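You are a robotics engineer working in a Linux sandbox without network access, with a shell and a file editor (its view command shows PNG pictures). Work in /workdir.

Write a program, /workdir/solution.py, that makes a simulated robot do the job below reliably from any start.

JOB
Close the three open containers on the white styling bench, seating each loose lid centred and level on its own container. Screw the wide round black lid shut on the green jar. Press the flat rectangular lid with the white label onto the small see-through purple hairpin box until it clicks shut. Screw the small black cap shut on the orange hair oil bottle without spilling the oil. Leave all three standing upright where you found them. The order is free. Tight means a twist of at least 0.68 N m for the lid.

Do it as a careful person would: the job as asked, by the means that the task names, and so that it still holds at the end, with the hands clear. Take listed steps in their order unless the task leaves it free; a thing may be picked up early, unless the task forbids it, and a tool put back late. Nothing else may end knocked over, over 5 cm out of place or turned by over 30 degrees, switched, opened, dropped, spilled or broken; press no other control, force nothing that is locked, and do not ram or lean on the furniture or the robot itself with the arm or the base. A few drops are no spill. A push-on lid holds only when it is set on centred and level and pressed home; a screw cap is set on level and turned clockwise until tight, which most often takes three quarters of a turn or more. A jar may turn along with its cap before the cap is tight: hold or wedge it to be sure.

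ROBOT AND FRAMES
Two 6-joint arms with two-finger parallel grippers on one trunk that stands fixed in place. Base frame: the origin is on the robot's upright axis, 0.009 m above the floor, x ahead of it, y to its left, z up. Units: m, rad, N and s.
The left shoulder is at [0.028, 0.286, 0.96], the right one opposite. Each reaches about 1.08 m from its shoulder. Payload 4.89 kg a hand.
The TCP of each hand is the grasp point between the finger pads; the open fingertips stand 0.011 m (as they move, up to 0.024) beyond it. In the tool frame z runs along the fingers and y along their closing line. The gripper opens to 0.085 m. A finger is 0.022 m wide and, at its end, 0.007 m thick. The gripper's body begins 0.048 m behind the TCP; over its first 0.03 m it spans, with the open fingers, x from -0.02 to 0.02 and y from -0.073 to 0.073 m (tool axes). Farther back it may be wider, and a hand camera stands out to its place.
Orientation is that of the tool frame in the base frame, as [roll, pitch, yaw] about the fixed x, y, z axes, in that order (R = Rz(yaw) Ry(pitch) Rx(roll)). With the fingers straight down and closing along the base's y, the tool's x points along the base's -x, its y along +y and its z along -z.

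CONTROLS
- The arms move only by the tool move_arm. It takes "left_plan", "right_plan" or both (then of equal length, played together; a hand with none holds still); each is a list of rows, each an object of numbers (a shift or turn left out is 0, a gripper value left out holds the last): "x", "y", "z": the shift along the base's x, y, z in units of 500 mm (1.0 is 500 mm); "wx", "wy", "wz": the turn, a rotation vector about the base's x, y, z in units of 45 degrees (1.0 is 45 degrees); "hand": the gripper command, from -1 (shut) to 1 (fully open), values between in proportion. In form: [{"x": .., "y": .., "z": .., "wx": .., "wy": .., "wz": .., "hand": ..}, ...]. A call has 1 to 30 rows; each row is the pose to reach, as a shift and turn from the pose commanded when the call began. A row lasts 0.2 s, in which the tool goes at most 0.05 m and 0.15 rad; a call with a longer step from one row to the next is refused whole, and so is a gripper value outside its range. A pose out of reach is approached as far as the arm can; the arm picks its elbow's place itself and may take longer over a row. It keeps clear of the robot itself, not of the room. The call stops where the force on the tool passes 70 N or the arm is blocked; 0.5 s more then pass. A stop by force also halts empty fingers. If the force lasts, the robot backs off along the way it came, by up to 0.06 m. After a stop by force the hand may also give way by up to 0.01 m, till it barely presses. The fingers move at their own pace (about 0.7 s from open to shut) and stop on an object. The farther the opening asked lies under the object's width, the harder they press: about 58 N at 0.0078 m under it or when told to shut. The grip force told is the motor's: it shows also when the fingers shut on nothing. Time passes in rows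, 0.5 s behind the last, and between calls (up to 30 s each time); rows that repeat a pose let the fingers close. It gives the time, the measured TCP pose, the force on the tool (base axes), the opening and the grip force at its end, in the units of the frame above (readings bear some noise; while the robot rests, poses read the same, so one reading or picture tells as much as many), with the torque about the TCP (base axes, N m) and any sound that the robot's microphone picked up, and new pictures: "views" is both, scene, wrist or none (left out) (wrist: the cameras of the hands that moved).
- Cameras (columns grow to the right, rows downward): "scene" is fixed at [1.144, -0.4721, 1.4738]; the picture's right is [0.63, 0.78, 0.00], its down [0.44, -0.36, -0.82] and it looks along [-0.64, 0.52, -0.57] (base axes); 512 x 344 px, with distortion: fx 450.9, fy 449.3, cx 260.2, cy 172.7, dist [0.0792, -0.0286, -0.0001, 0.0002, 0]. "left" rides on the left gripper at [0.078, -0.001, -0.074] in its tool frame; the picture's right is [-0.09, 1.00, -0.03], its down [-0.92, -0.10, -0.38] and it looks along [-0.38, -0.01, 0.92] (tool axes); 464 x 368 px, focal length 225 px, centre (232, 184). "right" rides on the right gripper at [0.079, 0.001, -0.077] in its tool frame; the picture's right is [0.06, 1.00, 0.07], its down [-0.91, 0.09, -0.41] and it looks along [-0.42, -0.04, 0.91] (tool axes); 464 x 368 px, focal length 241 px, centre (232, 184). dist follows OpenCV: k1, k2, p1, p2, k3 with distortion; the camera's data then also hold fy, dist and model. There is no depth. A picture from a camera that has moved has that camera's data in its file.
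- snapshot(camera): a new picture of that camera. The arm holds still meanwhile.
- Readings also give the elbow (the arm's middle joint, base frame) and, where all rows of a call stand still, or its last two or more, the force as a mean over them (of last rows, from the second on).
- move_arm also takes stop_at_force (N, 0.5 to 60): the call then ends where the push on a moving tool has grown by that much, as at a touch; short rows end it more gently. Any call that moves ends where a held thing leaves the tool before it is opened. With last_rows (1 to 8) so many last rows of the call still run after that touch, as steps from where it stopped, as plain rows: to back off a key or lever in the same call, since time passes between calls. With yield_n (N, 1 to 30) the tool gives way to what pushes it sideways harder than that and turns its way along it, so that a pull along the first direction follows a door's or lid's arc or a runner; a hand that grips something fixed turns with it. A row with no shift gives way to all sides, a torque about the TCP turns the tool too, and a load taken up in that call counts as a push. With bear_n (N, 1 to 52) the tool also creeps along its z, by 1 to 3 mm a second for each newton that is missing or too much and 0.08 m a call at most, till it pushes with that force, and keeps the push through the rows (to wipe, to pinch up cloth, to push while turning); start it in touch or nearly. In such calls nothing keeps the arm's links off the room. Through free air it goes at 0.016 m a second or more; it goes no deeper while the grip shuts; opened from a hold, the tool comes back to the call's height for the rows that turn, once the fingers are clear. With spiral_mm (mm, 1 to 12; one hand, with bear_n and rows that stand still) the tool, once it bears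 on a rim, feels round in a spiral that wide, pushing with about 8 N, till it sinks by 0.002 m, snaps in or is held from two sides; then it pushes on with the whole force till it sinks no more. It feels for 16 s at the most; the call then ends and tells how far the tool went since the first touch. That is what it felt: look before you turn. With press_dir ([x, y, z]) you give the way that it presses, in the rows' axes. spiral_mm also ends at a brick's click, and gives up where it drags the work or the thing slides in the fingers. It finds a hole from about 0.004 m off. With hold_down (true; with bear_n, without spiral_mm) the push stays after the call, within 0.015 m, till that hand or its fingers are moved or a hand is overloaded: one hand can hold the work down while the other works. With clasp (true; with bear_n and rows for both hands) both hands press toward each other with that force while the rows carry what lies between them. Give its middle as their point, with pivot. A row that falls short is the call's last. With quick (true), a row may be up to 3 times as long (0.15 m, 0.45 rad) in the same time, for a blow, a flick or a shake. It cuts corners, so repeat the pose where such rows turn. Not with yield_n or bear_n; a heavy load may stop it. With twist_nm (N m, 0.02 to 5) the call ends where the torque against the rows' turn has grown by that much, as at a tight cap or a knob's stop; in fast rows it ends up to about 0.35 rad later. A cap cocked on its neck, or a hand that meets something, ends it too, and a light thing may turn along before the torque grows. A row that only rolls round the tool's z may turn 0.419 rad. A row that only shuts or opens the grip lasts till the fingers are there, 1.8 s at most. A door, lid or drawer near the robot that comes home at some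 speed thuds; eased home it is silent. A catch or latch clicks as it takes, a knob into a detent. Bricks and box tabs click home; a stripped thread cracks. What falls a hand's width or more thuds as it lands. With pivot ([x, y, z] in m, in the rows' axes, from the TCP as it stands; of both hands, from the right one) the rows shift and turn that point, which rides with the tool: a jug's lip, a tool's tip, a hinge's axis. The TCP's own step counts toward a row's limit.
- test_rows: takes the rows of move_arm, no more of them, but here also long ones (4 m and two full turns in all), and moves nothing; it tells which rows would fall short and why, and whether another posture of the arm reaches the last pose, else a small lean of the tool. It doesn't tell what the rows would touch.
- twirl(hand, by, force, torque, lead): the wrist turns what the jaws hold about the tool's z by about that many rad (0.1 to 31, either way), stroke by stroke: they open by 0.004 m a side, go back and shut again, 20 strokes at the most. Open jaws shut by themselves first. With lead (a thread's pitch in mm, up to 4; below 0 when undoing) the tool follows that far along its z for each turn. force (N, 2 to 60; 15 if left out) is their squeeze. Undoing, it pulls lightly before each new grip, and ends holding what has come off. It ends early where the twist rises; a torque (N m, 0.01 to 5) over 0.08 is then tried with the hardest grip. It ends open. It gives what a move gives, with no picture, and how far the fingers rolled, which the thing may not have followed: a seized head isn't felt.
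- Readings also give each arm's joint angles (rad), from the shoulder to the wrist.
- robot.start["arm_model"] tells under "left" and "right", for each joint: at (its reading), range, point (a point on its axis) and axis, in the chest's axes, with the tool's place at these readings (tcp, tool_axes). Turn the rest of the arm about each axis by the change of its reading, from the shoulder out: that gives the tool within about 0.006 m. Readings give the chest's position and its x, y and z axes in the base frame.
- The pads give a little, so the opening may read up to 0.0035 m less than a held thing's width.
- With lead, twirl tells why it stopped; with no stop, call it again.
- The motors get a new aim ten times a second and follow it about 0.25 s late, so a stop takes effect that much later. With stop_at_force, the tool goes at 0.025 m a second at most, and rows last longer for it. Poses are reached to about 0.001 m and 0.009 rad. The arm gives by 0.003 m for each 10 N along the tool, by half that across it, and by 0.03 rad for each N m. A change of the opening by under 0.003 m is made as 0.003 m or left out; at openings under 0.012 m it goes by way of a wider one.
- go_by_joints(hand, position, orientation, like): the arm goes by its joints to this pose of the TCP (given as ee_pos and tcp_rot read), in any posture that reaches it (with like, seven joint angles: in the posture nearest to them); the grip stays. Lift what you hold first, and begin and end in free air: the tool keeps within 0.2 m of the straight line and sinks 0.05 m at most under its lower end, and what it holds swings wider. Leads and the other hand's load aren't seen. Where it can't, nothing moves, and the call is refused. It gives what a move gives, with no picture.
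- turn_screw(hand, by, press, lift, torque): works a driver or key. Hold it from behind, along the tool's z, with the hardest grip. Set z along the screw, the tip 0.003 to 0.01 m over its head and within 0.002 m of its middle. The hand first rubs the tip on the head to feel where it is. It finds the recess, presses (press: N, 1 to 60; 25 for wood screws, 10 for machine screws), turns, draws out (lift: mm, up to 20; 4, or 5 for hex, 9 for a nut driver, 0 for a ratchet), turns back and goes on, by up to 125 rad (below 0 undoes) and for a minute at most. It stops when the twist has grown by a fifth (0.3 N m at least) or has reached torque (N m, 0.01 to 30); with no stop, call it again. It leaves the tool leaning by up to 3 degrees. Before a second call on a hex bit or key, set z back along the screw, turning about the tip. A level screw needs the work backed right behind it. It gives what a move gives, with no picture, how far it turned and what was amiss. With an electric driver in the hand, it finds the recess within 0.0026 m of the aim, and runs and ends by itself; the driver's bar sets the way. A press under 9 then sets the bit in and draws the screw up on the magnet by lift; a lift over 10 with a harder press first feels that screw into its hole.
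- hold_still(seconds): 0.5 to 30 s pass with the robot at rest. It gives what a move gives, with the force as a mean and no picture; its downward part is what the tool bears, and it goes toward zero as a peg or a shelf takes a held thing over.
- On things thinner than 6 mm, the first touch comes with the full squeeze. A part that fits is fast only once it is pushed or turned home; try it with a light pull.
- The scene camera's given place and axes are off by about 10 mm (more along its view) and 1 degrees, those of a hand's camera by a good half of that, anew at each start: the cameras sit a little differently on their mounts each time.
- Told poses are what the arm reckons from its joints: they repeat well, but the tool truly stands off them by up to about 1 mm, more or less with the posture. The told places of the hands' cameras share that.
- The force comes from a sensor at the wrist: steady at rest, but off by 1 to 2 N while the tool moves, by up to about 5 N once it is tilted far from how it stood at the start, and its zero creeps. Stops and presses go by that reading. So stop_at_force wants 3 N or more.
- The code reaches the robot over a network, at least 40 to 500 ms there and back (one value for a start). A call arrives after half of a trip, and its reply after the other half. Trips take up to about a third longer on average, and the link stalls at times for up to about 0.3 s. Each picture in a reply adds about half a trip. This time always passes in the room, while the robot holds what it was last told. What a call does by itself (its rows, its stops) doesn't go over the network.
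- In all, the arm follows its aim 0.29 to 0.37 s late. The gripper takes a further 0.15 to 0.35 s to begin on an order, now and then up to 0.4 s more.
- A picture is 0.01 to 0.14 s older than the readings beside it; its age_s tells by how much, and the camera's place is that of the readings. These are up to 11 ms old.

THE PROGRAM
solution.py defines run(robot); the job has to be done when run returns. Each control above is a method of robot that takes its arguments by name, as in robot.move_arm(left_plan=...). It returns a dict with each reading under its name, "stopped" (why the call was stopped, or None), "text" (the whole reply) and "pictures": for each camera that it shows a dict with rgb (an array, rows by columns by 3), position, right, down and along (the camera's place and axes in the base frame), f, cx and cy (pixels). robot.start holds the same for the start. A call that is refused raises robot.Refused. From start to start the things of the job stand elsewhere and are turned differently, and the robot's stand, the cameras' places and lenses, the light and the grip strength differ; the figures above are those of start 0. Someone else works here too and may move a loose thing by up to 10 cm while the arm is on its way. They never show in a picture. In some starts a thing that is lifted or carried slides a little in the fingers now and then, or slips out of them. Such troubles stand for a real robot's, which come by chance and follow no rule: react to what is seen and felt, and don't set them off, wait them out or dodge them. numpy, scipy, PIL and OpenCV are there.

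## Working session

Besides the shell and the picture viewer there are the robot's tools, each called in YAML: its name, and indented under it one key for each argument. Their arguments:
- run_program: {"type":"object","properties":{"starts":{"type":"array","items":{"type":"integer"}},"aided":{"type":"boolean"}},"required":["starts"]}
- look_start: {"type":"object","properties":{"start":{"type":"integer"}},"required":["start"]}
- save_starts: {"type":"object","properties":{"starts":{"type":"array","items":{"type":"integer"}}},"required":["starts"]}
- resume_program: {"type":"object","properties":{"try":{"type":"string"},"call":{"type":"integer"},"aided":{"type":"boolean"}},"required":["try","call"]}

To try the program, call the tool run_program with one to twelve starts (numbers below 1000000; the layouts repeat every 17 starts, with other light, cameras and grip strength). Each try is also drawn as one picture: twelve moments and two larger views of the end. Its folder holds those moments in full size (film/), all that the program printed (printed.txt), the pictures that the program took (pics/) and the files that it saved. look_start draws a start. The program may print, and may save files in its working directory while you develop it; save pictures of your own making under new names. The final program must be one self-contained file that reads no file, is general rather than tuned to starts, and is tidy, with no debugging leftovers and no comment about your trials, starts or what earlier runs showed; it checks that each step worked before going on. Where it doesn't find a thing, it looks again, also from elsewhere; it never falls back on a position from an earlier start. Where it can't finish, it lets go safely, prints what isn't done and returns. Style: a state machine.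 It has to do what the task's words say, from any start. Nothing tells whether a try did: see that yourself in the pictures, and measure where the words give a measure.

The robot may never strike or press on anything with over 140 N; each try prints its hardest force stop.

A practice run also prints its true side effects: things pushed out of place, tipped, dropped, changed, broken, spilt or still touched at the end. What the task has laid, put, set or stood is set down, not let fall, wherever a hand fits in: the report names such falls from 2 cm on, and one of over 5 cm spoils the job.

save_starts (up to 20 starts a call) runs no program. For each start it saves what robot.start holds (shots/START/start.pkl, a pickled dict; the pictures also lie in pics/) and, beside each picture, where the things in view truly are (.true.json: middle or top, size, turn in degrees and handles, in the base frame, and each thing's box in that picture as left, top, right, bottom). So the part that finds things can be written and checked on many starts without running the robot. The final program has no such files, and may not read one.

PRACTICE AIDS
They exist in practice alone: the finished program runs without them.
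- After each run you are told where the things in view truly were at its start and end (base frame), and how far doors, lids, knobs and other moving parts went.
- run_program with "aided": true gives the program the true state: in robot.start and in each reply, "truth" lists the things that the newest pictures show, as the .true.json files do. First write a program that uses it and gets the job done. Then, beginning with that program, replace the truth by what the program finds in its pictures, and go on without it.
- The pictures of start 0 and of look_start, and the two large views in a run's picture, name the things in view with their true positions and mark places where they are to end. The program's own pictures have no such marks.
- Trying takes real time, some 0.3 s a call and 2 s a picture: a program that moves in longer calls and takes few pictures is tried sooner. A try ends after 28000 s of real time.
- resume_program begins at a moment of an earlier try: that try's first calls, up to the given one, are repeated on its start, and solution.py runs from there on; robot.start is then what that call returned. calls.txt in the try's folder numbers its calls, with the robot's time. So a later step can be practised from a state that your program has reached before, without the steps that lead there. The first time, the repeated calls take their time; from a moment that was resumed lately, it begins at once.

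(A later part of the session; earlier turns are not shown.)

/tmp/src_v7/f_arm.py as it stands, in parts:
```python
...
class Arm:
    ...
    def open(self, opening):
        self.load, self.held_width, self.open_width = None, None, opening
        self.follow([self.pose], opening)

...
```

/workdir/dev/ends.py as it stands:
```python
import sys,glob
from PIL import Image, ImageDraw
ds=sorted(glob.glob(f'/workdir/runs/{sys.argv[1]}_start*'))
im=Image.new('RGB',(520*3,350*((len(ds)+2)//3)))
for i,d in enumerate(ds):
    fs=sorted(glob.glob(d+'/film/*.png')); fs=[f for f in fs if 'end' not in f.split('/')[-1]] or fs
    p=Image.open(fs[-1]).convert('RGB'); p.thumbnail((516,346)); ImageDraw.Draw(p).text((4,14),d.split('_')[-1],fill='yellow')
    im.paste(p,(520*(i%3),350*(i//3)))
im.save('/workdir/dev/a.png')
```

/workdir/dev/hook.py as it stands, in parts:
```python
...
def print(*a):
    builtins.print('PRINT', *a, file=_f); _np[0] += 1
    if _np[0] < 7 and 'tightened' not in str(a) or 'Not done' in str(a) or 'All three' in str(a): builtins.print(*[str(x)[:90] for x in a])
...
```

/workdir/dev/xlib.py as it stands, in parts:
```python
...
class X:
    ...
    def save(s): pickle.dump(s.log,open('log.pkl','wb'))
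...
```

View /workdir/dev/a.png

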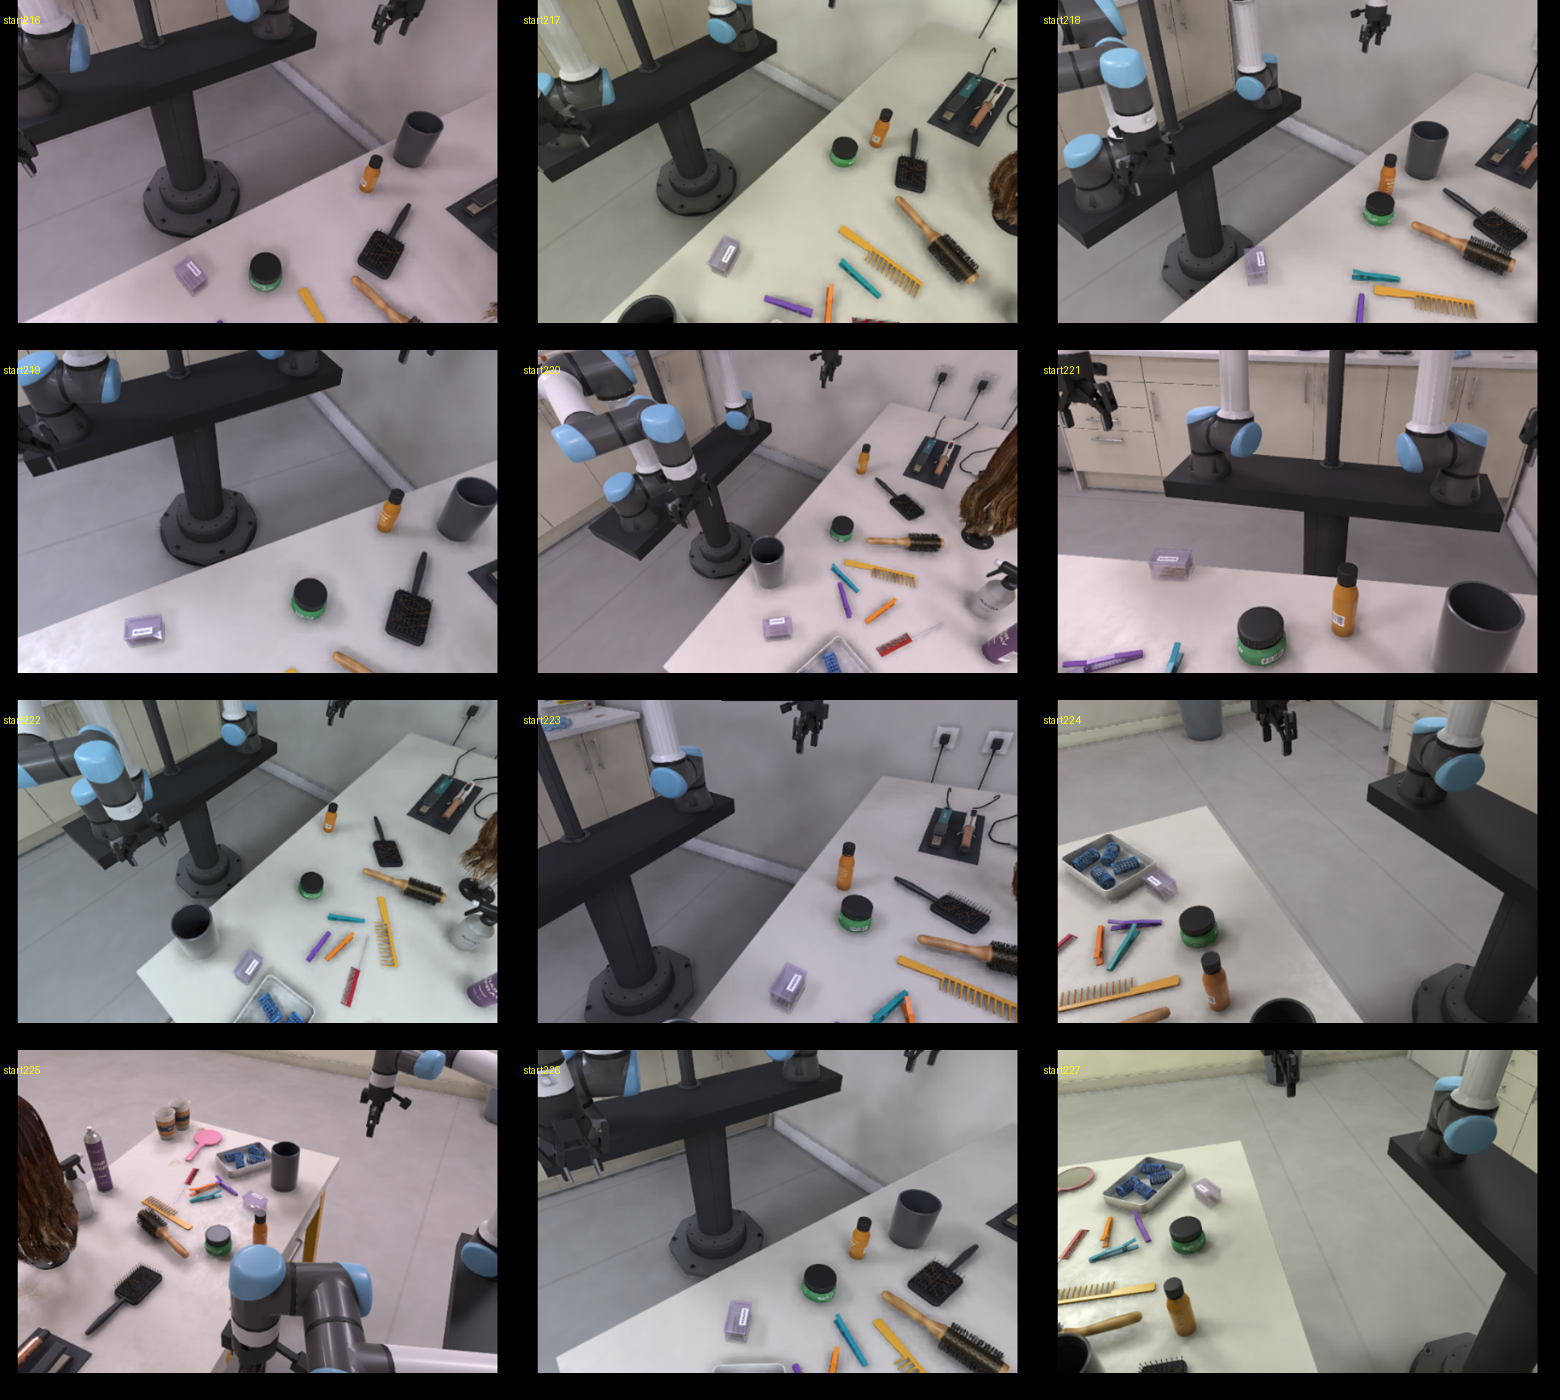

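run_program:
  starts: [1711,5304,8517,12007,23456,34567,45678,56789,67890,78901,89012,90123]

```text
start 1711: the program ran to its end; ended at 605 s after 256 calls; force stops 0; side effects: none; picture: runs/039_start1711/film.png
truly, at the start (base frame, m): hair clay jar middle [0.891, -0.061, 0.813], turned -149.0 degrees; hairpin box middle [0.859, -0.252, 0.807], turned 79.0 degrees; hair oil bottle middle [0.904, 0.05, 0.85], turned -96.0 degrees; brush pot middle [0.758, 0.041, 0.859], turned 63.0 degrees; lid middle [0.762, 0.164, 0.797], turned -78.0 degrees; hairpin box lid middle [0.749, -0.243, 0.791], turned -124.0 degrees; lid middle [0.761, -0.095, 0.795], turned -87.0 degrees; hairpin middle [0.847, -0.25, 0.792], turned 82.0 degrees
truly, at the end (base frame, m): hair clay jar middle [0.891, -0.061, 0.813], turned -166.0 degrees; hairpin box middle [0.859, -0.252, 0.807], turned 79.0 degrees; hair oil bottle middle [0.904, 0.05, 0.85], turned -106.0 degrees
truly, parts that move: teal straightener arm turns from -6 (shut) to 0 (open) degrees: -6 at the start, -6 to -6 on the way, -6 at the end; teal straightener switch turns from -10 (shut) to 10 (open) degrees: -10 at the start, -10 to -10 on the way, -10 at the end; curling tong lever turns from 0 (shut) to 22 (open) degrees: -0 at the start, -0 to -0 on the way, -0 at the end; curling tong switch turns from -10 (shut) to 10 (open) degrees: -10 at the start, -10 to -10 on the way, -10 at the end; brush drawer slides from 0 (shut) to 394 (open) mm: 0 at the start, 0 to 0 on the way, 0 at the end; purple clip jaw turns from 0 (shut) to 32 (open) degrees: -0 at the start, -0 to -0 on the way, -0 at the end; orange clip jaw turns from 0 (shut) to 32 (open) degrees: -0 at the start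, -0 to -0 on the way, -0 at the end; teal clip jaw turns from 0 (shut) to 32 (open) degrees: -0 at the start, -0 to -0 on the way, -0 at the end
The jar lid is tightened with 1.35 N m.
The cap is tightened with 1.02 N m.
All three are closed and in their places.

start 5304: the program ran to its end; ended at 615 s after 260 calls; force stops 0; side effects: none; picture: runs/039_start5304/film.png
truly, at the start (base frame, m): hair clay jar middle [0.84, -0.009, 0.895], turned 30.0 degrees; hairpin box middle [0.685, -0.252, 0.888], turned -82.0 degrees; hair oil bottle middle [0.768, 0.126, 0.936], turned -57.0 degrees; hairpin middle [0.674, -0.253, 0.871], turned -87.0 degrees; hairpin middle [0.685, -0.252, 0.871], turned -83.0 degrees; hairpin middle [0.697, -0.25, 0.871], turned -79.0 degrees; hairpin box lid middle [0.747, -0.125, 0.87], turned -40.0 degrees; lid middle [0.702, 0.268, 0.877], turned -88.0 degrees
truly, at the end (base frame, m): hair clay jar middle [0.841, -0.009, 0.895], turned 19.0 degrees; hairpin box middle [0.684, -0.25, 0.888], turned -84.0 degrees; hair oil bottle middle [0.768, 0.126, 0.936], turned -70.0 degrees; hairpin box lid middle [0.684, -0.25, 0.914], turned -82.0 degrees; brush pot middle [0.812, 0.334, 0.937], turned -43.0 degrees; hairpin middle [0.682, -0.246, 0.871], turned -83.0 degrees; lid middle [0.768, 0.126, 0.999], turned -11.0 degrees
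truly, parts that move: purple clip jaw turns from 0 (shut) to 32 (open) degrees: -0 at the start, -0 to -0 on the way, -0 at the end; teal clip jaw turns from 0 (shut) to 32 (open) degrees: -0 at the start, -0 to -0 on the way, -0 at the end; teal straightener arm turns from -6 (shut) to 0 (open) degrees: -6 at the start, -6 to -6 on the way, -6 at the end; curling tong lever turns from 0 (shut) to 22 (open) degrees: -0 at the start, -0 to -0 on the way, -0 at the end; teal straightener switch turns from -10 (shut) to 10 (open) degrees: -10 at the start, -10 to -10 on the way, -10 at the end; orange clip jaw turns from 0 (shut) to 32 (open) degrees: -0 at the start, -0 to -0 on the way, -0 at the end; roller drawer slides from 0 (shut) to 403 (open) mm: 0 at the start, 0 to 0 on the way, 0 at the end
The jar lid is tightened with 1.32 N m.
The cap is tightened with 0.95 N m.
All three are closed and in their places.

start 8517: the program ran to its end; ended at 688 s after 262 calls; force stops 0; side effects: none; picture: runs/039_start8517/film.png
truly, at the start (base frame, m): hair clay jar middle [0.84, -0.009, 0.895], turned 30.0 degrees; hairpin box middle [0.685, -0.252, 0.888], turned -82.0 degrees; hair oil bottle middle [0.768, 0.126, 0.936], turned -57.0 degrees; lid middle [0.702, 0.268, 0.877], turned -88.0 degrees; lid middle [0.736, 0.022, 0.874], turned -65.0 degrees; brush pot middle [0.812, 0.334, 0.937], turned -43.0 degrees; hairpin middle [0.674, -0.253, 0.871], turned -87.0 degrees; hairpin middle [0.685, -0.252, 0.871], turned -83.0 degrees
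truly, at the end (base frame, m): hair clay jar middle [0.841, -0.008, 0.895], turned 24.0 degrees; hairpin box middle [0.685, -0.251, 0.888], turned -82.0 degrees; hair oil bottle middle [0.768, 0.126, 0.936], turned -71.0 degrees; hairpin box lid middle [0.685, -0.251, 0.914], turned -82.0 degrees; brush pot middle [0.812, 0.334, 0.937], turned -43.0 degrees; hairpin middle [0.695, -0.246, 0.871], turned -77.0 degrees; lid middle [0.768, 0.126, 0.999], turned -13.0 degrees
truly, parts that move: purple clip jaw turns from 0 (shut) to 32 (open) degrees: -0 at the start, -0 to -0 on the way, -0 at the end; teal clip jaw turns from 0 (shut) to 32 (open) degrees: -0 at the start, -0 to -0 on the way, -0 at the end; teal straightener arm turns from -6 (shut) to 0 (open) degrees: -6 at the start, -6 to -6 on the way, -6 at the end; curling tong lever turns from 0 (shut) to 22 (open) degrees: -0 at the start, -0 to -0 on the way, -0 at the end; brush drawer slides from 0 (shut) to 403 (open) mm: 0 at the start, 0 to 0 on the way, 0 at the end; teal straightener switch turns from -10 (shut) to 10 (open) degrees: -10 at the start, -10 to -10 on the way, -10 at the end; orange clip jaw turns from 0 (shut) to 32 (open) degrees: -0 at the start, -0 to -0 on the way, -0 at the end; roller drawer slides from 0 (shut) to 403 (open) mm: 0 at the start, 0 to 0 on the way, 0 at the end
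The jar lid is tightened with 1.29 N m.
The cap is tightened with 0.98 N m.
All three are closed and in their places.

start 12007: the program ran to its end; ended at 655 s after 257 calls; force stops 0; side effects: none; picture: runs/039_start12007/film.png
truly, at the start (base frame, m): hair clay jar middle [0.863, -0.139, 0.716], turned 94.0 degrees; hairpin box middle [0.846, -0.332, 0.71], turned 139.0 degrees; hair oil bottle middle [0.833, 0.007, 0.748], turned 1.0 degrees; hairpin box lid middle [0.751, -0.21, 0.696], turned -58.0 degrees; lid middle [0.75, 0.124, 0.702], turned -69.0 degrees; lid middle [0.77, -0.081, 0.699], turned -57.0 degrees; hairpin middle [0.839, -0.34, 0.697], turned 142.0 degrees; brush pot middle [0.856, 0.16, 0.751], turned 112.0 degrees
truly, at the end (base frame, m): hair clay jar middle [0.864, -0.138, 0.716], turned 74.0 degrees; hairpin box middle [0.847, -0.331, 0.71], turned 139.0 degrees; hair oil bottle middle [0.833, 0.006, 0.748], turned -13.0 degrees; hairpin box lid middle [0.847, -0.331, 0.731], turned -41.0 degrees; hairpin middle [0.833, -0.335, 0.697], turned 143.0 degrees; hairpin middle [0.841, -0.328, 0.697], turned 138.0 degrees; hairpin middle [0.847, -0.32, 0.697], turned 136.0 degrees
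truly, parts that move: teal straightener switch turns from -10 (shut) to 10 (open) degrees: -10 at the start, -10 to -10 on the way, -10 at the end; teal straightener arm turns from -6 (shut) to 0 (open) degrees: -6 at the start, -6 to -6 on the way, -6 at the end; curling tong switch turns from -10 (shut) to 10 (open) degrees: -10 at the start, -10 to -10 on the way, -10 at the end; curling tong lever turns from 0 (shut) to 22 (open) degrees: -0 at the start, -0 to -0 on the way, -0 at the end; brush drawer slides from 0 (shut) to 354 (open) mm: 0 at the start, 0 to 0 on the way, 0 at the end; red dryer heat switch turns from -10 (shut) to 10 (open) degrees: -10 at the start, -10 to -10 on the way, -10 at the end; red dryer power switch turns from -10 (shut) to 10 (open) degrees: -10 at the start, -10 to -10 on the way, -10 at the end; teal clip jaw turns from 0 (shut) to 32 (open) degrees: -0 at the start, -0 to -0 on the way, -0 at the end
The jar lid is tightened with 1.22 N m.
The cap is tightened with 0.92 N m.
All three are closed and in their places.

start 23456: the program ran to its end; ended at 604 s after 253 calls; force stops 0; side effects: none; picture: runs/039_start23456/film.png
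truly, at the start (base frame, m): hair clay jar middle [0.871, 0.121, 0.905], turned 106.0 degrees; hairpin box middle [0.857, -0.349, 0.898], turned 110.0 degrees; hair oil bottle middle [0.914, 0.246, 0.947], turned -102.0 degrees; hairpin box lid middle [0.83, -0.2, 0.88], turned -119.0 degrees; lid middle [0.814, 0.28, 0.887], turned -73.0 degrees; lid middle [0.831, 0.007, 0.884], turned -59.0 degrees
truly, at the end (base frame, m): hair clay jar middle [0.871, 0.121, 0.905], turned 102.0 degrees; hairpin box middle [0.856, -0.35, 0.898], turned 111.0 degrees; hair oil bottle middle [0.913, 0.246, 0.947], turned -120.0 degrees; hairpin box lid middle [0.856, -0.35, 0.924], turned -70.0 degrees; brush pot middle [0.902, -0.55, 0.952], turned 149.0 degrees
truly, parts that move: teal straightener arm turns from -6 (shut) to 0 (open) degrees: -6 at the start, -6 to -6 on the way, -6 at the end; teal straightener switch turns from -10 (shut) to 10 (open) degrees: -10 at the start, -10 to -10 on the way, -10 at the end; curling tong lever turns from 0 (shut) to 22 (open) degrees: -0 at the start, -0 to -0 on the way, -0 at the end; curling tong switch turns from -10 (shut) to 10 (open) degrees: -10 at the start, -10 to -10 on the way, -10 at the end; brush drawer slides from 0 (shut) to 393 (open) mm: 0 at the start, 0 to 0 on the way, 0 at the end; purple clip jaw turns from 0 (shut) to 32 (open) degrees: -0 at the start, -0 to -0 on the way, -0 at the end; orange clip jaw turns from 0 (shut) to 32 (open) degrees: -0 at the start, -0 to -0 on the way, -0 at the end; teal clip jaw turns from 0 (shut) to 32 (open) degrees: -0 at the start, -0 to -0 on the way, -0 at the end
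The jar lid is tightened with 1.34 N m.
The cap is tightened with 0.93 N m.
All three are closed and in their places.

start 34567: the program ran to its end; ended at 608 s after 257 calls; force stops 0; side effects: none; picture: runs/039_start34567/film.png
truly, at the start (base frame, m): hair clay jar middle [0.851, -0.285, 0.818], turned -158.0 degrees; hairpin box middle [0.78, -0.436, 0.812], turned -65.0 degrees; hair oil bottle middle [0.887, -0.054, 0.856], turned -61.0 degrees; hairpin middle [0.79, -0.431, 0.797], turned -62.0 degrees; hairpin box lid middle [0.766, -0.252, 0.795], turned -111.0 degrees; hair roller middle [0.89, -0.561, 0.811], turned 91.0 degrees; lid middle [0.769, 0.056, 0.802], turned -134.0 degrees; lid middle [0.729, -0.032, 0.799], turned -48.0 degrees; hair roller middle [0.935, -0.51, 0.811], turned 30.0 degrees; hair roller middle [0.909, -0.614, 0.811], turned 62.0 degrees; roller tray middle [0.93, -0.549, 0.809], turned -130.0 degrees; purple clip jaw middle [0.954, -0.377, 0.806], turned to -0.0 degrees (shut 0.0, open 32.0); sectioning clip middle [0.954, -0.377, 0.793], turned 103.0 degrees; hair roller middle [0.978, -0.551, 0.811], turned 134.0 degrees
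truly, at the end (base frame, m): hair clay jar middle [0.851, -0.287, 0.818], turned -163.0 degrees; hairpin box middle [0.778, -0.436, 0.812], turned -65.0 degrees; hair oil bottle middle [0.887, -0.054, 0.856], turned -72.0 degrees; hairpin box lid middle [0.778, -0.436, 0.835], turned -65.0 degrees; lid middle [0.851, -0.287, 0.841], turned 38.0 degrees; hair roller middle [0.89, -0.561, 0.811], turned 91.0 degrees
truly, parts that move: purple clip jaw turns from 0 (shut) to 32 (open) degrees: -0 at the start, -0 to -0 on the way, -0 at the end; teal straightener switch turns from -10 (shut) to 10 (open) degrees: -10 at the start, -10 to -10 on the way, -10 at the end; teal straightener arm turns from -6 (shut) to 0 (open) degrees: -6 at the start, -6 to -6 on the way, -6 at the end; curling tong switch turns from -10 (shut) to 10 (open) degrees: -10 at the start, -10 to -10 on the way, -10 at the end; curling tong lever turns from 0 (shut) to 22 (open) degrees: -0 at the start, -0 to -0 on the way, -0 at the end; brush drawer slides from 0 (shut) to 370 (open) mm: 0 at the start, 0 to 0 on the way, 0 at the end; orange clip jaw turns from 0 (shut) to 32 (open) degrees: -0 at the start, -0 to -0 on the way, -0 at the end; teal clip jaw turns from 0 (shut) to 32 (open) degrees: -0 at the start, -0 to -0 on the way, -0 at the end
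The jar lid is tightened with 1.27 N m.
The cap is tightened with 0.94 N m.
All three are closed and in their places.

start 45678: the program ran to its end; ended at 564 s after 256 calls; force stops 0; side effects: none; picture: runs/039_start45678/film.png
truly, at the start (base frame, m): hair clay jar middle [0.879, -0.153, 0.905], turned -117.0 degrees; hairpin box middle [0.842, -0.582, 0.898], turned -147.0 degrees; hair oil bottle middle [0.841, 0.239, 0.946], turned -164.0 degrees; brush pot middle [0.728, -0.431, 0.953], turned 143.0 degrees; lid middle [0.74, -0.14, 0.884], turned -39.0 degrees
truly, at the end (base frame, m): hair clay jar middle [0.88, -0.154, 0.905], turned -141.0 degrees; hairpin box middle [0.842, -0.582, 0.898], turned -147.0 degrees; hair oil bottle middle [0.836, 0.237, 0.946], turned -172.0 degrees; brush pot middle [0.728, -0.431, 0.953], turned 143.0 degrees; hairpin box lid middle [0.842, -0.582, 0.924], turned 33.0 degrees; lid middle [0.836, 0.237, 1.009], turned -5.0 degrees
truly, parts that move: teal clip jaw turns from 0 (shut) to 32 (open) degrees: -0 at the start, -0 to -0 on the way, -0 at the end; teal straightener arm turns from -6 (shut) to 0 (open) degrees: -6 at the start, -6 to -6 on the way, -6 at the end; teal straightener switch turns from -10 (shut) to 10 (open) degrees: -10 at the start, -10 to -10 on the way, -10 at the end; curling tong lever turns from 0 (shut) to 22 (open) degrees: -0 at the start, -0 to -0 on the way, -0 at the end; curling tong switch turns from -10 (shut) to 10 (open) degrees: -10 at the start, -10 to -10 on the way, -10 at the end; purple clip jaw turns from 0 (shut) to 32 (open) degrees: -0 at the start, -0 to -0 on the way, -0 at the end; orange clip jaw turns from 0 (shut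) to 32 (open) degrees: -0 at the start, -0 to -0 on the way, -0 at the end; roller drawer slides from 0 (shut) to 404 (open) mm: 0 at the start, 0 to 0 on the way, 0 at the end
The jar lid is tightened with 1.21 N m.
The cap is tightened with 0.92 N m.
All three are closed and in their places.

start 56789: the program ran to its end; ended at 605 s after 253 calls; force stops 0; side effects: none; picture: runs/039_start56789/film.png
truly, at the start (base frame, m): hair clay jar middle [0.861, -0.145, 0.921], turned 162.0 degrees; hairpin box middle [0.667, -0.325, 0.914], turned -43.0 degrees; hair oil bottle middle [0.878, 0.306, 0.963], turned -19.0 degrees; lid middle [0.688, 0.194, 0.903], turned -96.0 degrees; hairpin middle [0.668, -0.325, 0.898], turned -44.0 degrees; hairpin middle [0.676, -0.316, 0.898], turned -40.0 degrees; hairpin box lid middle [0.699, -0.222, 0.896], turned -109.0 degrees; lid middle [0.759, -0.04, 0.9], turned -99.0 degrees
truly, at the end (base frame, m): hair clay jar middle [0.862, -0.147, 0.921], turned 153.0 degrees; hairpin box middle [0.669, -0.325, 0.914], turned -43.0 degrees; hair oil bottle middle [0.877, 0.306, 0.963], turned -17.0 degrees; hairpin box lid middle [0.669, -0.325, 0.941], turned 137.0 degrees; hairpin middle [0.661, -0.333, 0.898], turned -48.0 degrees; hairpin middle [0.669, -0.324, 0.898], turned -44.0 degrees; hairpin middle [0.677, -0.316, 0.898], turned -40.0 degrees; lid middle [0.877, 0.306, 1.026], turned -8.0 degrees
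truly, parts that move: purple clip jaw turns from 0 (shut) to 32 (open) degrees: -0 at the start, -0 to -0 on the way, -0 at the end; teal clip jaw turns from 0 (shut) to 32 (open) degrees: -0 at the start, -0 to -0 on the way, -0 at the end; teal straightener arm turns from -6 (shut) to 0 (open) degrees: -6 at the start, -6 to -6 on the way, -6 at the end; curling tong lever turns from 0 (shut) to 22 (open) degrees: -0 at the start, -0 to -0 on the way, -0 at the end; teal straightener switch turns from -10 (shut) to 10 (open) degrees: -10 at the start, -10 to -10 on the way, -10 at the end; curling tong switch turns from -10 (shut) to 10 (open) degrees: -10 at the start, -10 to -10 on the way, -10 at the end; brush drawer slides from 0 (shut) to 405 (open) mm: 0 at the start, 0 to 0 on the way, 0 at the end; orange clip jaw turns from 0 (shut) to 32 (open) degrees: -0 at the start, -0 to -0 on the way, -0 at the end
The jar lid is tightened with 1.33 N m.
The cap is tightened with 0.94 N m.
All three are closed and in their places.

start 67890: the program ran to its end; ended at 648 s after 249 calls; force stops 0; side effects: none; picture: runs/039_start67890/film.png
truly, at the start (base frame, m): hair clay jar middle [0.861, -0.145, 0.921], turned 162.0 degrees; hairpin box middle [0.667, -0.325, 0.914], turned -43.0 degrees; hair oil bottle middle [0.878, 0.306, 0.963], turned -19.0 degrees; lid middle [0.688, 0.194, 0.903], turned -96.0 degrees; lid middle [0.759, -0.04, 0.9], turned -99.0 degrees; brush pot middle [0.885, 0.126, 0.966], turned 110.0 degrees; hairpin middle [0.668, -0.325, 0.898], turned -44.0 degrees; hairpin box lid middle [0.699, -0.222, 0.896], turned -109.0 degrees
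truly, at the end (base frame, m): hair clay jar middle [0.861, -0.144, 0.921], turned 157.0 degrees; hairpin box middle [0.667, -0.324, 0.914], turned -43.0 degrees; hair oil bottle middle [0.877, 0.307, 0.963], turned -19.0 degrees; hairpin box lid middle [0.667, -0.324, 0.941], turned 137.0 degrees; hairpin middle [0.66, -0.333, 0.898], turned -48.0 degrees; hairpin middle [0.667, -0.324, 0.898], turned -44.0 degrees; lid middle [0.877, 0.307, 1.026], turned -6.0 degrees
truly, parts that move: purple clip jaw turns from 0 (shut) to 32 (open) degrees: -0 at the start, -0 to -0 on the way, -0 at the end; teal clip jaw turns from 0 (shut) to 32 (open) degrees: -0 at the start, -0 to -0 on the way, -0 at the end; teal straightener arm turns from -6 (shut) to 0 (open) degrees: -6 at the start, -6 to -6 on the way, -6 at the end; curling tong lever turns from 0 (shut) to 22 (open) degrees: -0 at the start, -0 to -0 on the way, -0 at the end; teal straightener switch turns from -10 (shut) to 10 (open) degrees: -10 at the start, -10 to -10 on the way, -10 at the end; curling tong switch turns from -10 (shut) to 10 (open) degrees: -10 at the start, -10 to -10 on the way, -10 at the end; brush drawer slides from 0 (shut) to 405 (open) mm: 0 at the start, 0 to 0 on the way, 0 at the end; orange clip jaw turns from 0 (shut) to 32 (open) degrees: -0 at the start, -0 to -0 on the way, -0 at the end
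The jar lid is tightened with 1.20 N m.
The cap is tightened with 0.94 N m.
All three are closed and in their places.

start 78901: the program ran to its end; ended at 699 s after 298 calls; force stops 0; side effects: none; picture: runs/039_start78901/film.png
truly, at the start (base frame, m): hair clay jar middle [0.877, -0.011, 0.945], turned -177.0 degrees; hairpin box middle [0.85, -0.232, 0.937], turned 162.0 degrees; hair oil bottle middle [0.757, -0.062, 0.987], turned -86.0 degrees; hairpin box lid middle [0.742, -0.175, 0.918], turned -101.0 degrees; brush pot middle [0.81, -0.412, 0.992], turned 34.0 degrees
truly, at the end (base frame, m): hair clay jar middle [0.878, -0.012, 0.945], turned -176.0 degrees; hairpin box middle [0.849, -0.232, 0.937], turned 162.0 degrees; hair oil bottle middle [0.756, -0.058, 0.987], turned -92.0 degrees; brush pot middle [0.81, -0.412, 0.992], turned 34.0 degrees
truly, parts that move: purple clip jaw turns from 0 (shut) to 32 (open) degrees: -0 at the start, -0 to -0 on the way, -0 at the end; teal clip jaw turns from 0 (shut) to 32 (open) degrees: -0 at the start, -0 to -0 on the way, -0 at the end; teal straightener arm turns from -6 (shut) to 0 (open) degrees: -6 at the start, -6 to -6 on the way, -6 at the end; curling tong lever turns from 0 (shut) to 22 (open) degrees: -0 at the start, -0 to -0 on the way, -0 at the end; teal straightener switch turns from -10 (shut) to 10 (open) degrees: -10 at the start, -10 to -10 on the way, -10 at the end; curling tong switch turns from -10 (shut) to 10 (open) degrees: -10 at the start, -10 to -10 on the way, -10 at the end; orange clip jaw turns from 0 (shut) to 32 (open) degrees: -0 at the start, -0 to -0 on the way, -0 at the end; roller drawer slides from 0 (shut) to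 401 (open) mm: 0 at the start, 0 to 0 on the way, 0 at the end
The jar lid is tightened with 1.23 N m.
Setback: the cap did not sink onto the bottle
The cap is tightened with 0.94 N m.
All three are closed and in their places.

start 89012: the program ran to its end; ended at 652 s after 263 calls; force stops 0; side effects: none; picture: runs/039_start89012/film.png
truly, at the start (base frame, m): hair clay jar middle [0.84, -0.009, 0.895], turned 30.0 degrees; hairpin box middle [0.685, -0.252, 0.888], turned -82.0 degrees; hair oil bottle middle [0.768, 0.126, 0.936], turned -57.0 degrees; lid middle [0.702, 0.268, 0.877], turned -88.0 degrees; hairpin middle [0.674, -0.253, 0.871], turned -87.0 degrees; hairpin middle [0.697, -0.25, 0.871], turned -79.0 degrees; brush pot middle [0.812, 0.334, 0.937], turned -43.0 degrees; lid middle [0.736, 0.022, 0.874], turned -65.0 degrees
truly, at the end (base frame, m): hair clay jar middle [0.841, -0.01, 0.895], turned 28.0 degrees; hairpin box middle [0.685, -0.251, 0.888], turned -82.0 degrees; hair oil bottle middle [0.769, 0.126, 0.936], turned -72.0 degrees; hairpin box lid middle [0.685, -0.251, 0.914], turned -82.0 degrees; brush pot middle [0.812, 0.334, 0.937], turned -43.0 degrees; lid middle [0.769, 0.126, 0.999], turned -13.0 degrees
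truly, parts that move: purple clip jaw turns from 0 (shut) to 32 (open) degrees: -0 at the start, -0 to -0 on the way, -0 at the end; teal clip jaw turns from 0 (shut) to 32 (open) degrees: -0 at the start, -0 to -0 on the way, -0 at the end; teal straightener arm turns from -6 (shut) to 0 (open) degrees: -6 at the start, -6 to -6 on the way, -6 at the end; curling tong lever turns from 0 (shut) to 22 (open) degrees: -0 at the start, -0 to -0 on the way, -0 at the end; teal straightener switch turns from -10 (shut) to 10 (open) degrees: -10 at the start, -10 to -10 on the way, -10 at the end; curling tong switch turns from -10 (shut) to 10 (open) degrees: -10 at the start, -10 to -10 on the way, -10 at the end; orange clip jaw turns from 0 (shut) to 32 (open) degrees: -0 at the start, -0 to -0 on the way, -0 at the end; roller drawer slides from 0 (shut) to 403 (open) mm: 0 at the start, 0 to 0 on the way, 0 at the end
The jar lid is tightened with 1.10 N m.
The cap is tightened with 1.02 N m.
All three are closed and in their places.

start 90123: the program ran to its end; ended at 626 s after 259 calls; force stops 0; side effects: none; picture: runs/039_start90123/film.png
truly, at the start (base frame, m): hair clay jar middle [0.851, -0.285, 0.818], turned -158.0 degrees; hairpin box middle [0.78, -0.435, 0.812], turned -65.0 degrees; hair oil bottle middle [0.887, -0.053, 0.856], turned -61.0 degrees; lid middle [0.769, 0.056, 0.802], turned -134.0 degrees; lid middle [0.729, -0.032, 0.799], turned -48.0 degrees; hairpin box lid middle [0.766, -0.252, 0.795], turned -111.0 degrees; paddle brush middle [0.953, 0.128, 0.807], turned -99.0 degrees
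truly, at the end (base frame, m): hair clay jar middle [0.851, -0.285, 0.818], turned -166.0 degrees; hairpin box middle [0.781, -0.436, 0.812], turned -65.0 degrees; hair oil bottle middle [0.888, -0.053, 0.856], turned -71.0 degrees; hairpin box lid middle [0.781, -0.436, 0.835], turned -65.0 degrees; hairpin middle [0.771, -0.44, 0.797], turned -71.0 degrees; hairpin middle [0.781, -0.435, 0.797], turned -67.0 degrees; lid middle [0.851, -0.285, 0.841], turned 35.0 degrees; hair roller middle [0.89, -0.56, 0.811], turned 91.0 degrees
truly, parts that move: teal straightener switch turns from -10 (shut) to 10 (open) degrees: -10 at the start, -10 to -10 on the way, -10 at the end; teal straightener arm turns from -6 (shut) to 0 (open) degrees: -6 at the start, -6 to -6 on the way, -6 at the end; curling tong switch turns from -10 (shut) to 10 (open) degrees: -10 at the start, -10 to -10 on the way, -10 at the end; curling tong lever turns from 0 (shut) to 22 (open) degrees: -0 at the start, -0 to -0 on the way, -0 at the end; brush drawer slides from 0 (shut) to 370 (open) mm: 0 at the start, 0 to 0 on the way, 0 at the end; purple clip jaw turns from 0 (shut) to 32 (open) degrees: -0 at the start, -0 to -0 on the way, -0 at the end; orange clip jaw turns from 0 (shut) to 32 (open) degrees: -0 at the start, -0 to -0 on the way, -0 at the end; teal clip jaw turns from 0 (shut) to 32 (open) degrees: -0 at the start, -0 to -0 on the way, -0 at the end
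The jar lid is tightened with 1.28 N m.
The cap is tightened with 0.95 N m.
All three are closed and in their places.
```

```bash
cd /workdir && python3 dev/ends.py 039 && cp dev/a.png dev/b.png && python3 - <<'E'
from PIL import Image, ImageDraw
import glob
d='/workdir/runs/039_start78901'
calls=[l.split() for l in open(d+'/calls.txt')]
snaps=[int(c[0]) for c in calls if c[-1]=='snapshot']; tw=[int(c[0]) for c in calls if c[-1]=='twirl']
fs=[f for f in sorted(glob.glob(d+'/pics/*.png')) if not f.split('/')[-1].startswith('000')]
print(len(fs),len(snaps),tw)
sel=[(n,f) for n,f in zip(snaps,fs) if n<tw[-1]][-16:]
print([n for n,f in sel])
sel=sel[:6]+sel[-2:]
im=Image.new('RGB',(390*4,310*2))
for i,(n,f) in enumerate(sel):
    p=Image.open(f).resize((388,308)); ImageDraw.Draw(p).text((4,4),str(n),fill='red'); im.paste(p,(390*(i%4),310*(i//4)))
im.save('/workdir/dev/a.png')
E
```

```text
85 85 [135, 263]
[204, 206, 209, 213, 215, 228, 230, 232, 234, 243, 245, 247, 249, 252, 256, 258]
```

View /workdir/dev/b.png

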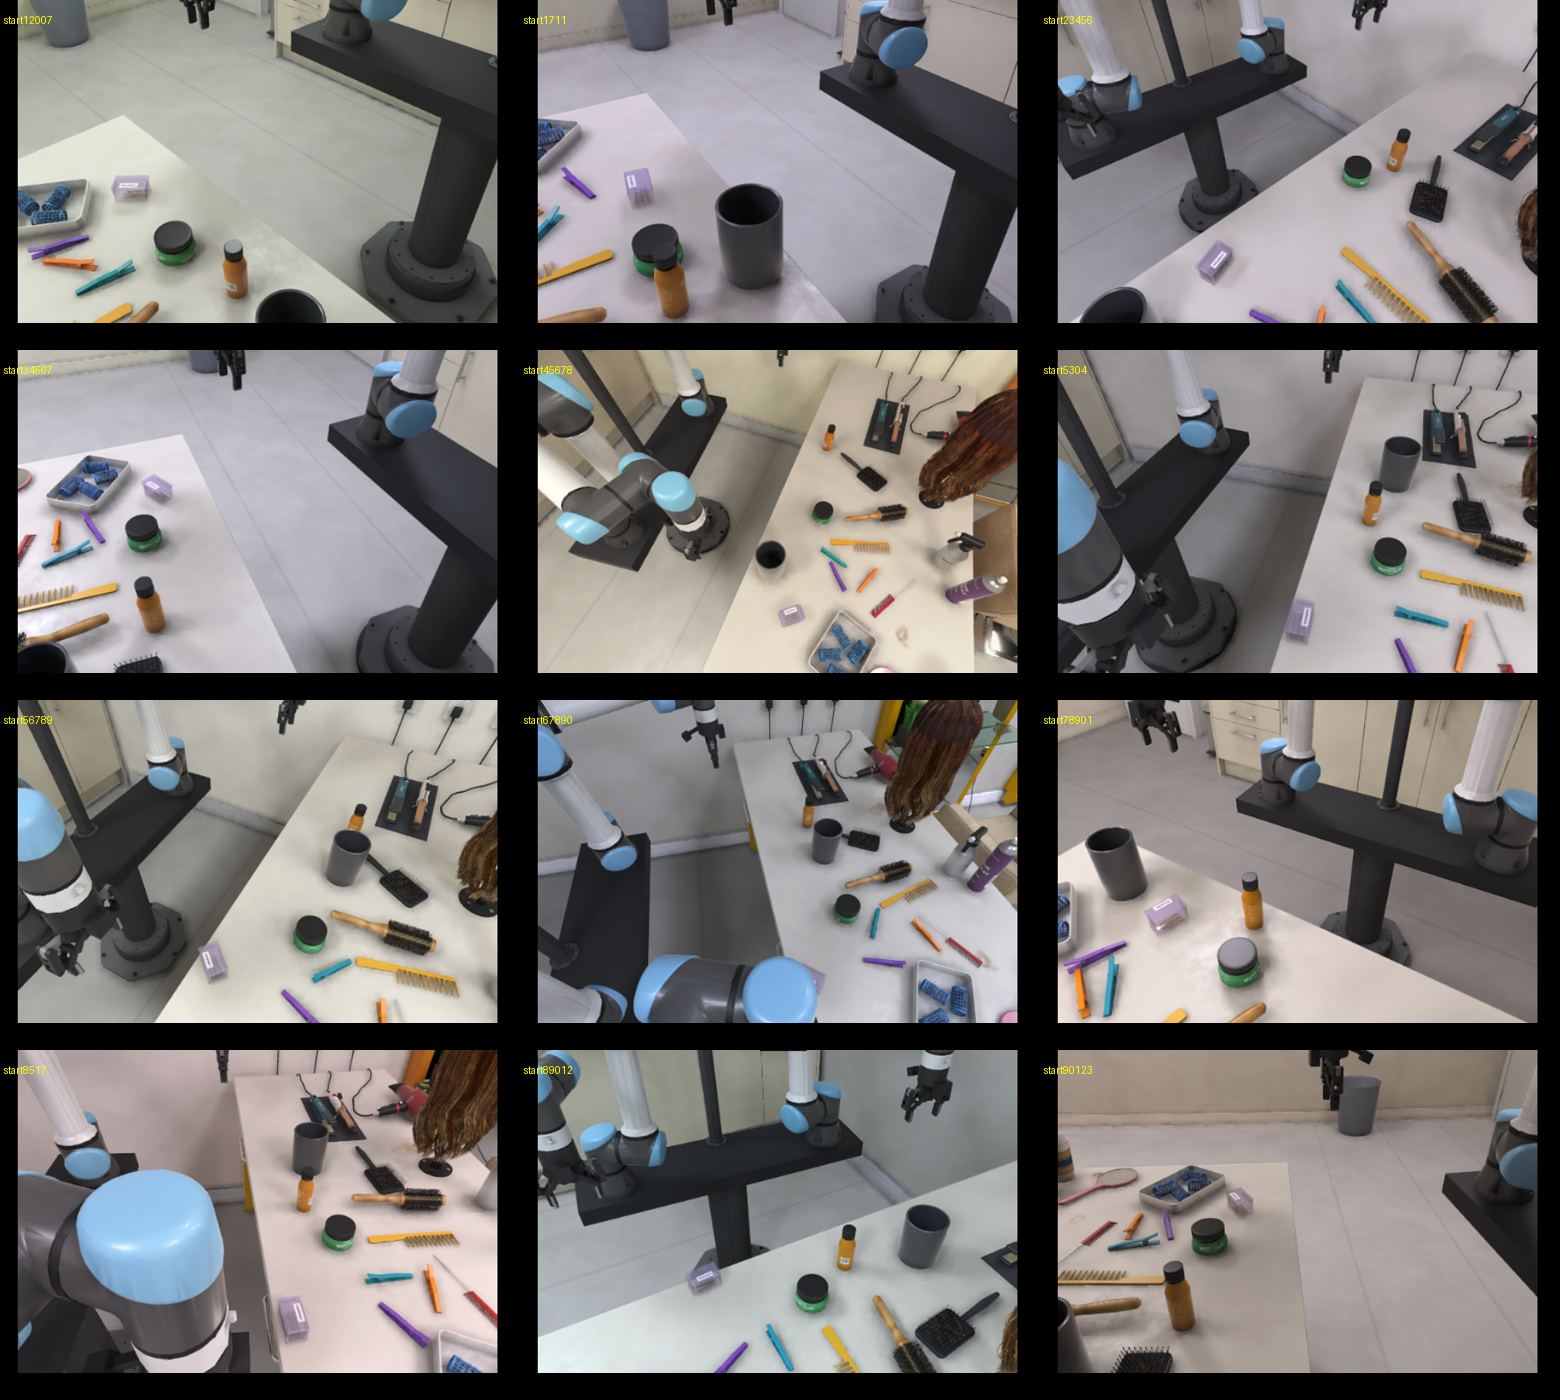

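View /workdir/dev/a.png

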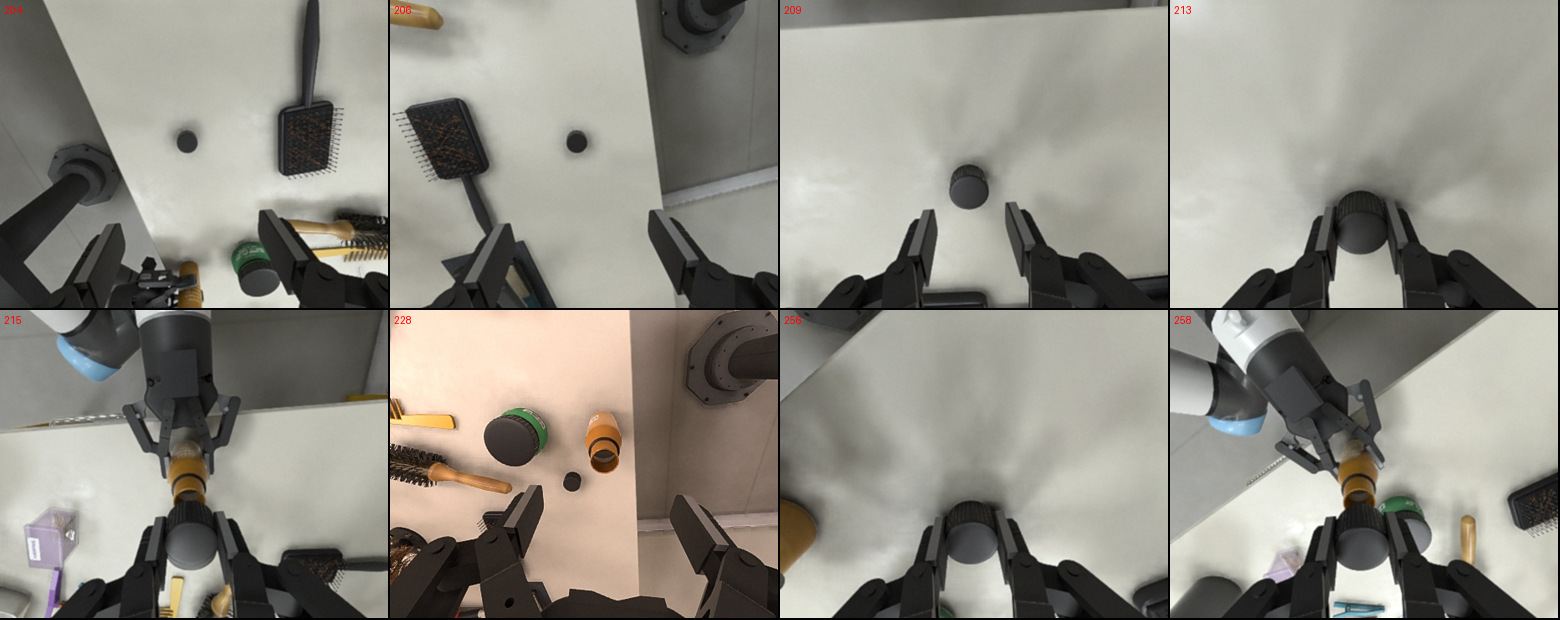

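```bash
cd /workdir && cp solution.py /tmp/solution_v7_final.py && sed -n 213,224p runs/039_start78901/calls.txt; cat > solution.py <<'E'
import numpy as np
def run(robot):
    print([l for l in robot.start['text'].split('\n') if not l.startswith(('right_','chest','left_joint','left_elbow'))])
    for cam in ('scene','left'):
        r = robot.snapshot(camera=cam); t = r['truth']; t = t if isinstance(t, list) else t['things']
        print(cam, [(x['name'], np.round(x['centre'],4).tolist(), x['foot_top_z'], x['tilt']) for x in t if x['name'] in ('lid','hair oil bottle')])
E
```

```text
213 471.5 s snapshot
214 475.9 s move_arm
215 476.0 s snapshot
216 478.9 s move_arm
217 485.1 s move_arm
218 488.2 s move_arm
219 494.9 s move_arm
220 501.5 s move_arm
221 508.3 s move_arm
222 509.6 s move_arm
223 511.3 s move_arm
224 513.0 s move_arm
```

resume_program:
  try: "039_start78901"
  call: 217
  aided: true

```text
start 78901: the program ran to its end; ended at 485 s after 2 calls; force stops 0; side effects: serum is still touched; serum/cap is still touched; picture: runs/040_start78901/film.png
truly, at the start (base frame, m): hair clay jar middle [0.877, -0.011, 0.945], turned -177.0 degrees; hairpin box middle [0.85, -0.232, 0.937], turned 162.0 degrees; hair oil bottle middle [0.757, -0.062, 0.987], turned -86.0 degrees; hairpin box lid middle [0.742, -0.175, 0.918], turned -101.0 degrees; brush pot middle [0.81, -0.412, 0.992], turned 34.0 degrees
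truly, at the end (base frame, m): hair clay jar middle [0.878, -0.012, 0.945], turned -176.0 degrees; hairpin box middle [0.849, -0.232, 0.937], turned 162.0 degrees; hair oil bottle middle [0.741, 0.0, 0.987], turned -85.0 degrees; lid middle [0.741, 0.0, 1.056], turned -33.0 degrees; lid middle [0.878, -0.012, 0.97], turned 31.0 degrees; hairpin middle [0.849, -0.219, 0.92], turned 154.0 degrees; hairpin box lid middle [0.849, -0.232, 0.964], turned 162.0 degrees; hairpin middle [0.846, -0.23, 0.92], turned 159.0 degrees; hairpin middle [0.842, -0.241, 0.92], turned 164.0 degrees; roller drawer middle [0.93, -0.2, 0.763], slid to 0.0 (shut 0.0, open 0.401); round brush middle [1.05, 0.034, 0.946], turned -24.0 degrees; teal clip jaw middle [1.033, -0.212, 0.93], turned to -0.0 degrees (shut 0.0, open 32.0); sectioning clip middle [1.033, -0.212, 0.916], turned 42.0 degrees; paddle brush middle [1.024, 0.289, 0.932], turned -97.0 degrees; wide tooth comb middle [1.113, -0.091, 0.918], turned -15.0 degrees; purple clip jaw middle [0.993, -0.298, 0.93], turned to -0.0 degrees (shut 0.0, open 32.0)
truly, parts that move: purple clip jaw turns from 0 (shut) to 32 (open) degrees: -0 at the start, -0 to -0 on the way, -0 at the end; teal clip jaw turns from 0 (shut) to 32 (open) degrees: -0 at the start, -0 to -0 on the way, -0 at the end; orange clip jaw turns from 0 (shut) to 32 (open) degrees: -0 at the start, -0 to -0 on the way, -0 at the end; roller drawer slides from 0 (shut) to 401 (open) mm: 0 at the start, 0 to 0 on the way, 0 at the end
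['clock: 485.1', 'left_ee_pos: [0.742, 0.0004, 1.0719]', 'left_tcp_rot: [-3.133, -0.021, 3.101]', 'left_ft_force: [0.7, -0.4, 0.6]', 'left_mean force: [0.83, -0.07, 6.78]', 'left_ft_torque: [-0.04, 0.11, -0.02]', 'left_gripper_width: 0.0328', 'left_grip_force: 65.6', "left joints allow a turn about the tool's z of: [3.316, -2.618]", 'the left tool went since the first touch: [-0.0033, 0.0016, -0.0149]', 'stopped in row 5 (left hand): it sank and bears again, or is held from two sides; the commanded pose is now the measured one']
scene [('hair oil bottle', [0.741, 0.0, 0.987], [0.914, 1.06], 1), ('lid', [0.741, 0.0, 1.056], [1.044, 1.068], 1), ('lid', [0.878, -0.012, 0.97], [0.962, 0.979], 0)]
left [('hair oil bottle', [0.741, 0.0, 0.987], [0.914, 1.06], 1), ('lid', [0.741, 0.0, 1.056], [1.044, 1.068], 1), ('lid', [0.878, -0.012, 0.97], [0.962, 0.979], 0)]
```

resume_program:
  try: "039_start78901"
  call: 216
  aided: true

```text
start 78901: the program ran to its end; ended at 479 s after 2 calls; force stops 0; side effects: serum is still touched; serum/cap is still touched; picture: runs/041_start78901/film.png
truly, at the start (base frame, m): hair clay jar middle [0.877, -0.011, 0.945], turned -177.0 degrees; hairpin box middle [0.85, -0.232, 0.937], turned 162.0 degrees; hair oil bottle middle [0.757, -0.062, 0.987], turned -86.0 degrees; hairpin box lid middle [0.742, -0.175, 0.918], turned -101.0 degrees; brush pot middle [0.81, -0.412, 0.992], turned 34.0 degrees
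truly, at the end (base frame, m): hair clay jar middle [0.878, -0.012, 0.945], turned -176.0 degrees; hairpin box middle [0.849, -0.232, 0.937], turned 162.0 degrees; hair oil bottle middle [0.741, -0.001, 0.987], turned -85.0 degrees; lid middle [0.744, -0.001, 1.071], turned -33.0 degrees; lid middle [0.878, -0.012, 0.97], turned 31.0 degrees; hairpin middle [0.849, -0.219, 0.92], turned 154.0 degrees; hairpin box lid middle [0.849, -0.232, 0.964], turned 162.0 degrees; hairpin middle [0.846, -0.23, 0.92], turned 159.0 degrees; hairpin middle [0.842, -0.241, 0.92], turned 164.0 degrees; roller drawer middle [0.93, -0.2, 0.763], slid to 0.0 (shut 0.0, open 0.401); round brush middle [1.05, 0.034, 0.946], turned -24.0 degrees; teal clip jaw middle [1.033, -0.212, 0.93], turned to -0.0 degrees (shut 0.0, open 32.0); sectioning clip middle [1.033, -0.212, 0.916], turned 42.0 degrees; paddle brush middle [1.024, 0.289, 0.932], turned -97.0 degrees; wide tooth comb middle [1.113, -0.091, 0.918], turned -15.0 degrees; purple clip jaw middle [0.993, -0.298, 0.93], turned to -0.0 degrees (shut 0.0, open 32.0)
truly, parts that move: purple clip jaw turns from 0 (shut) to 32 (open) degrees: -0 at the start, -0 to -0 on the way, -0 at the end; teal clip jaw turns from 0 (shut) to 32 (open) degrees: -0 at the start, -0 to -0 on the way, -0 at the end; orange clip jaw turns from 0 (shut) to 32 (open) degrees: -0 at the start, -0 to -0 on the way, -0 at the end; roller drawer slides from 0 (shut) to 401 (open) mm: 0 at the start, 0 to 0 on the way, 0 at the end
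['clock: 478.9', 'left_ee_pos: [0.7453, -0.0012, 1.0869]', 'left_tcp_rot: [3.131, -0.035, 3.101]', 'left_ft_force: [0.5, 0.1, 0.9]', 'left_ft_torque: [0.0, 0.08, 0.0]', 'left_gripper_width: 0.0328', 'left_grip_force: 66.0', "left joints allow a turn about the tool's z of: [3.316, -2.618]", "stopped in row 10 (left hand): the force on the tool changed by as much as was asked; the commanded pose now lies on the row's line, as far along as the tool got"]
scene [('hair oil bottle', [0.741, -0.001, 0.987], [0.915, 1.06], 0), ('lid', [0.744, -0.001, 1.071], [1.059, 1.083], 2), ('lid', [0.878, -0.012, 0.97], [0.962, 0.979], 0)]
left [('hair oil bottle', [0.741, -0.001, 0.987], [0.915, 1.06], 0), ('lid', [0.744, -0.001, 1.071], [1.059, 1.083], 2), ('lid', [0.878, -0.012, 0.97], [0.962, 0.979], 0)]
```

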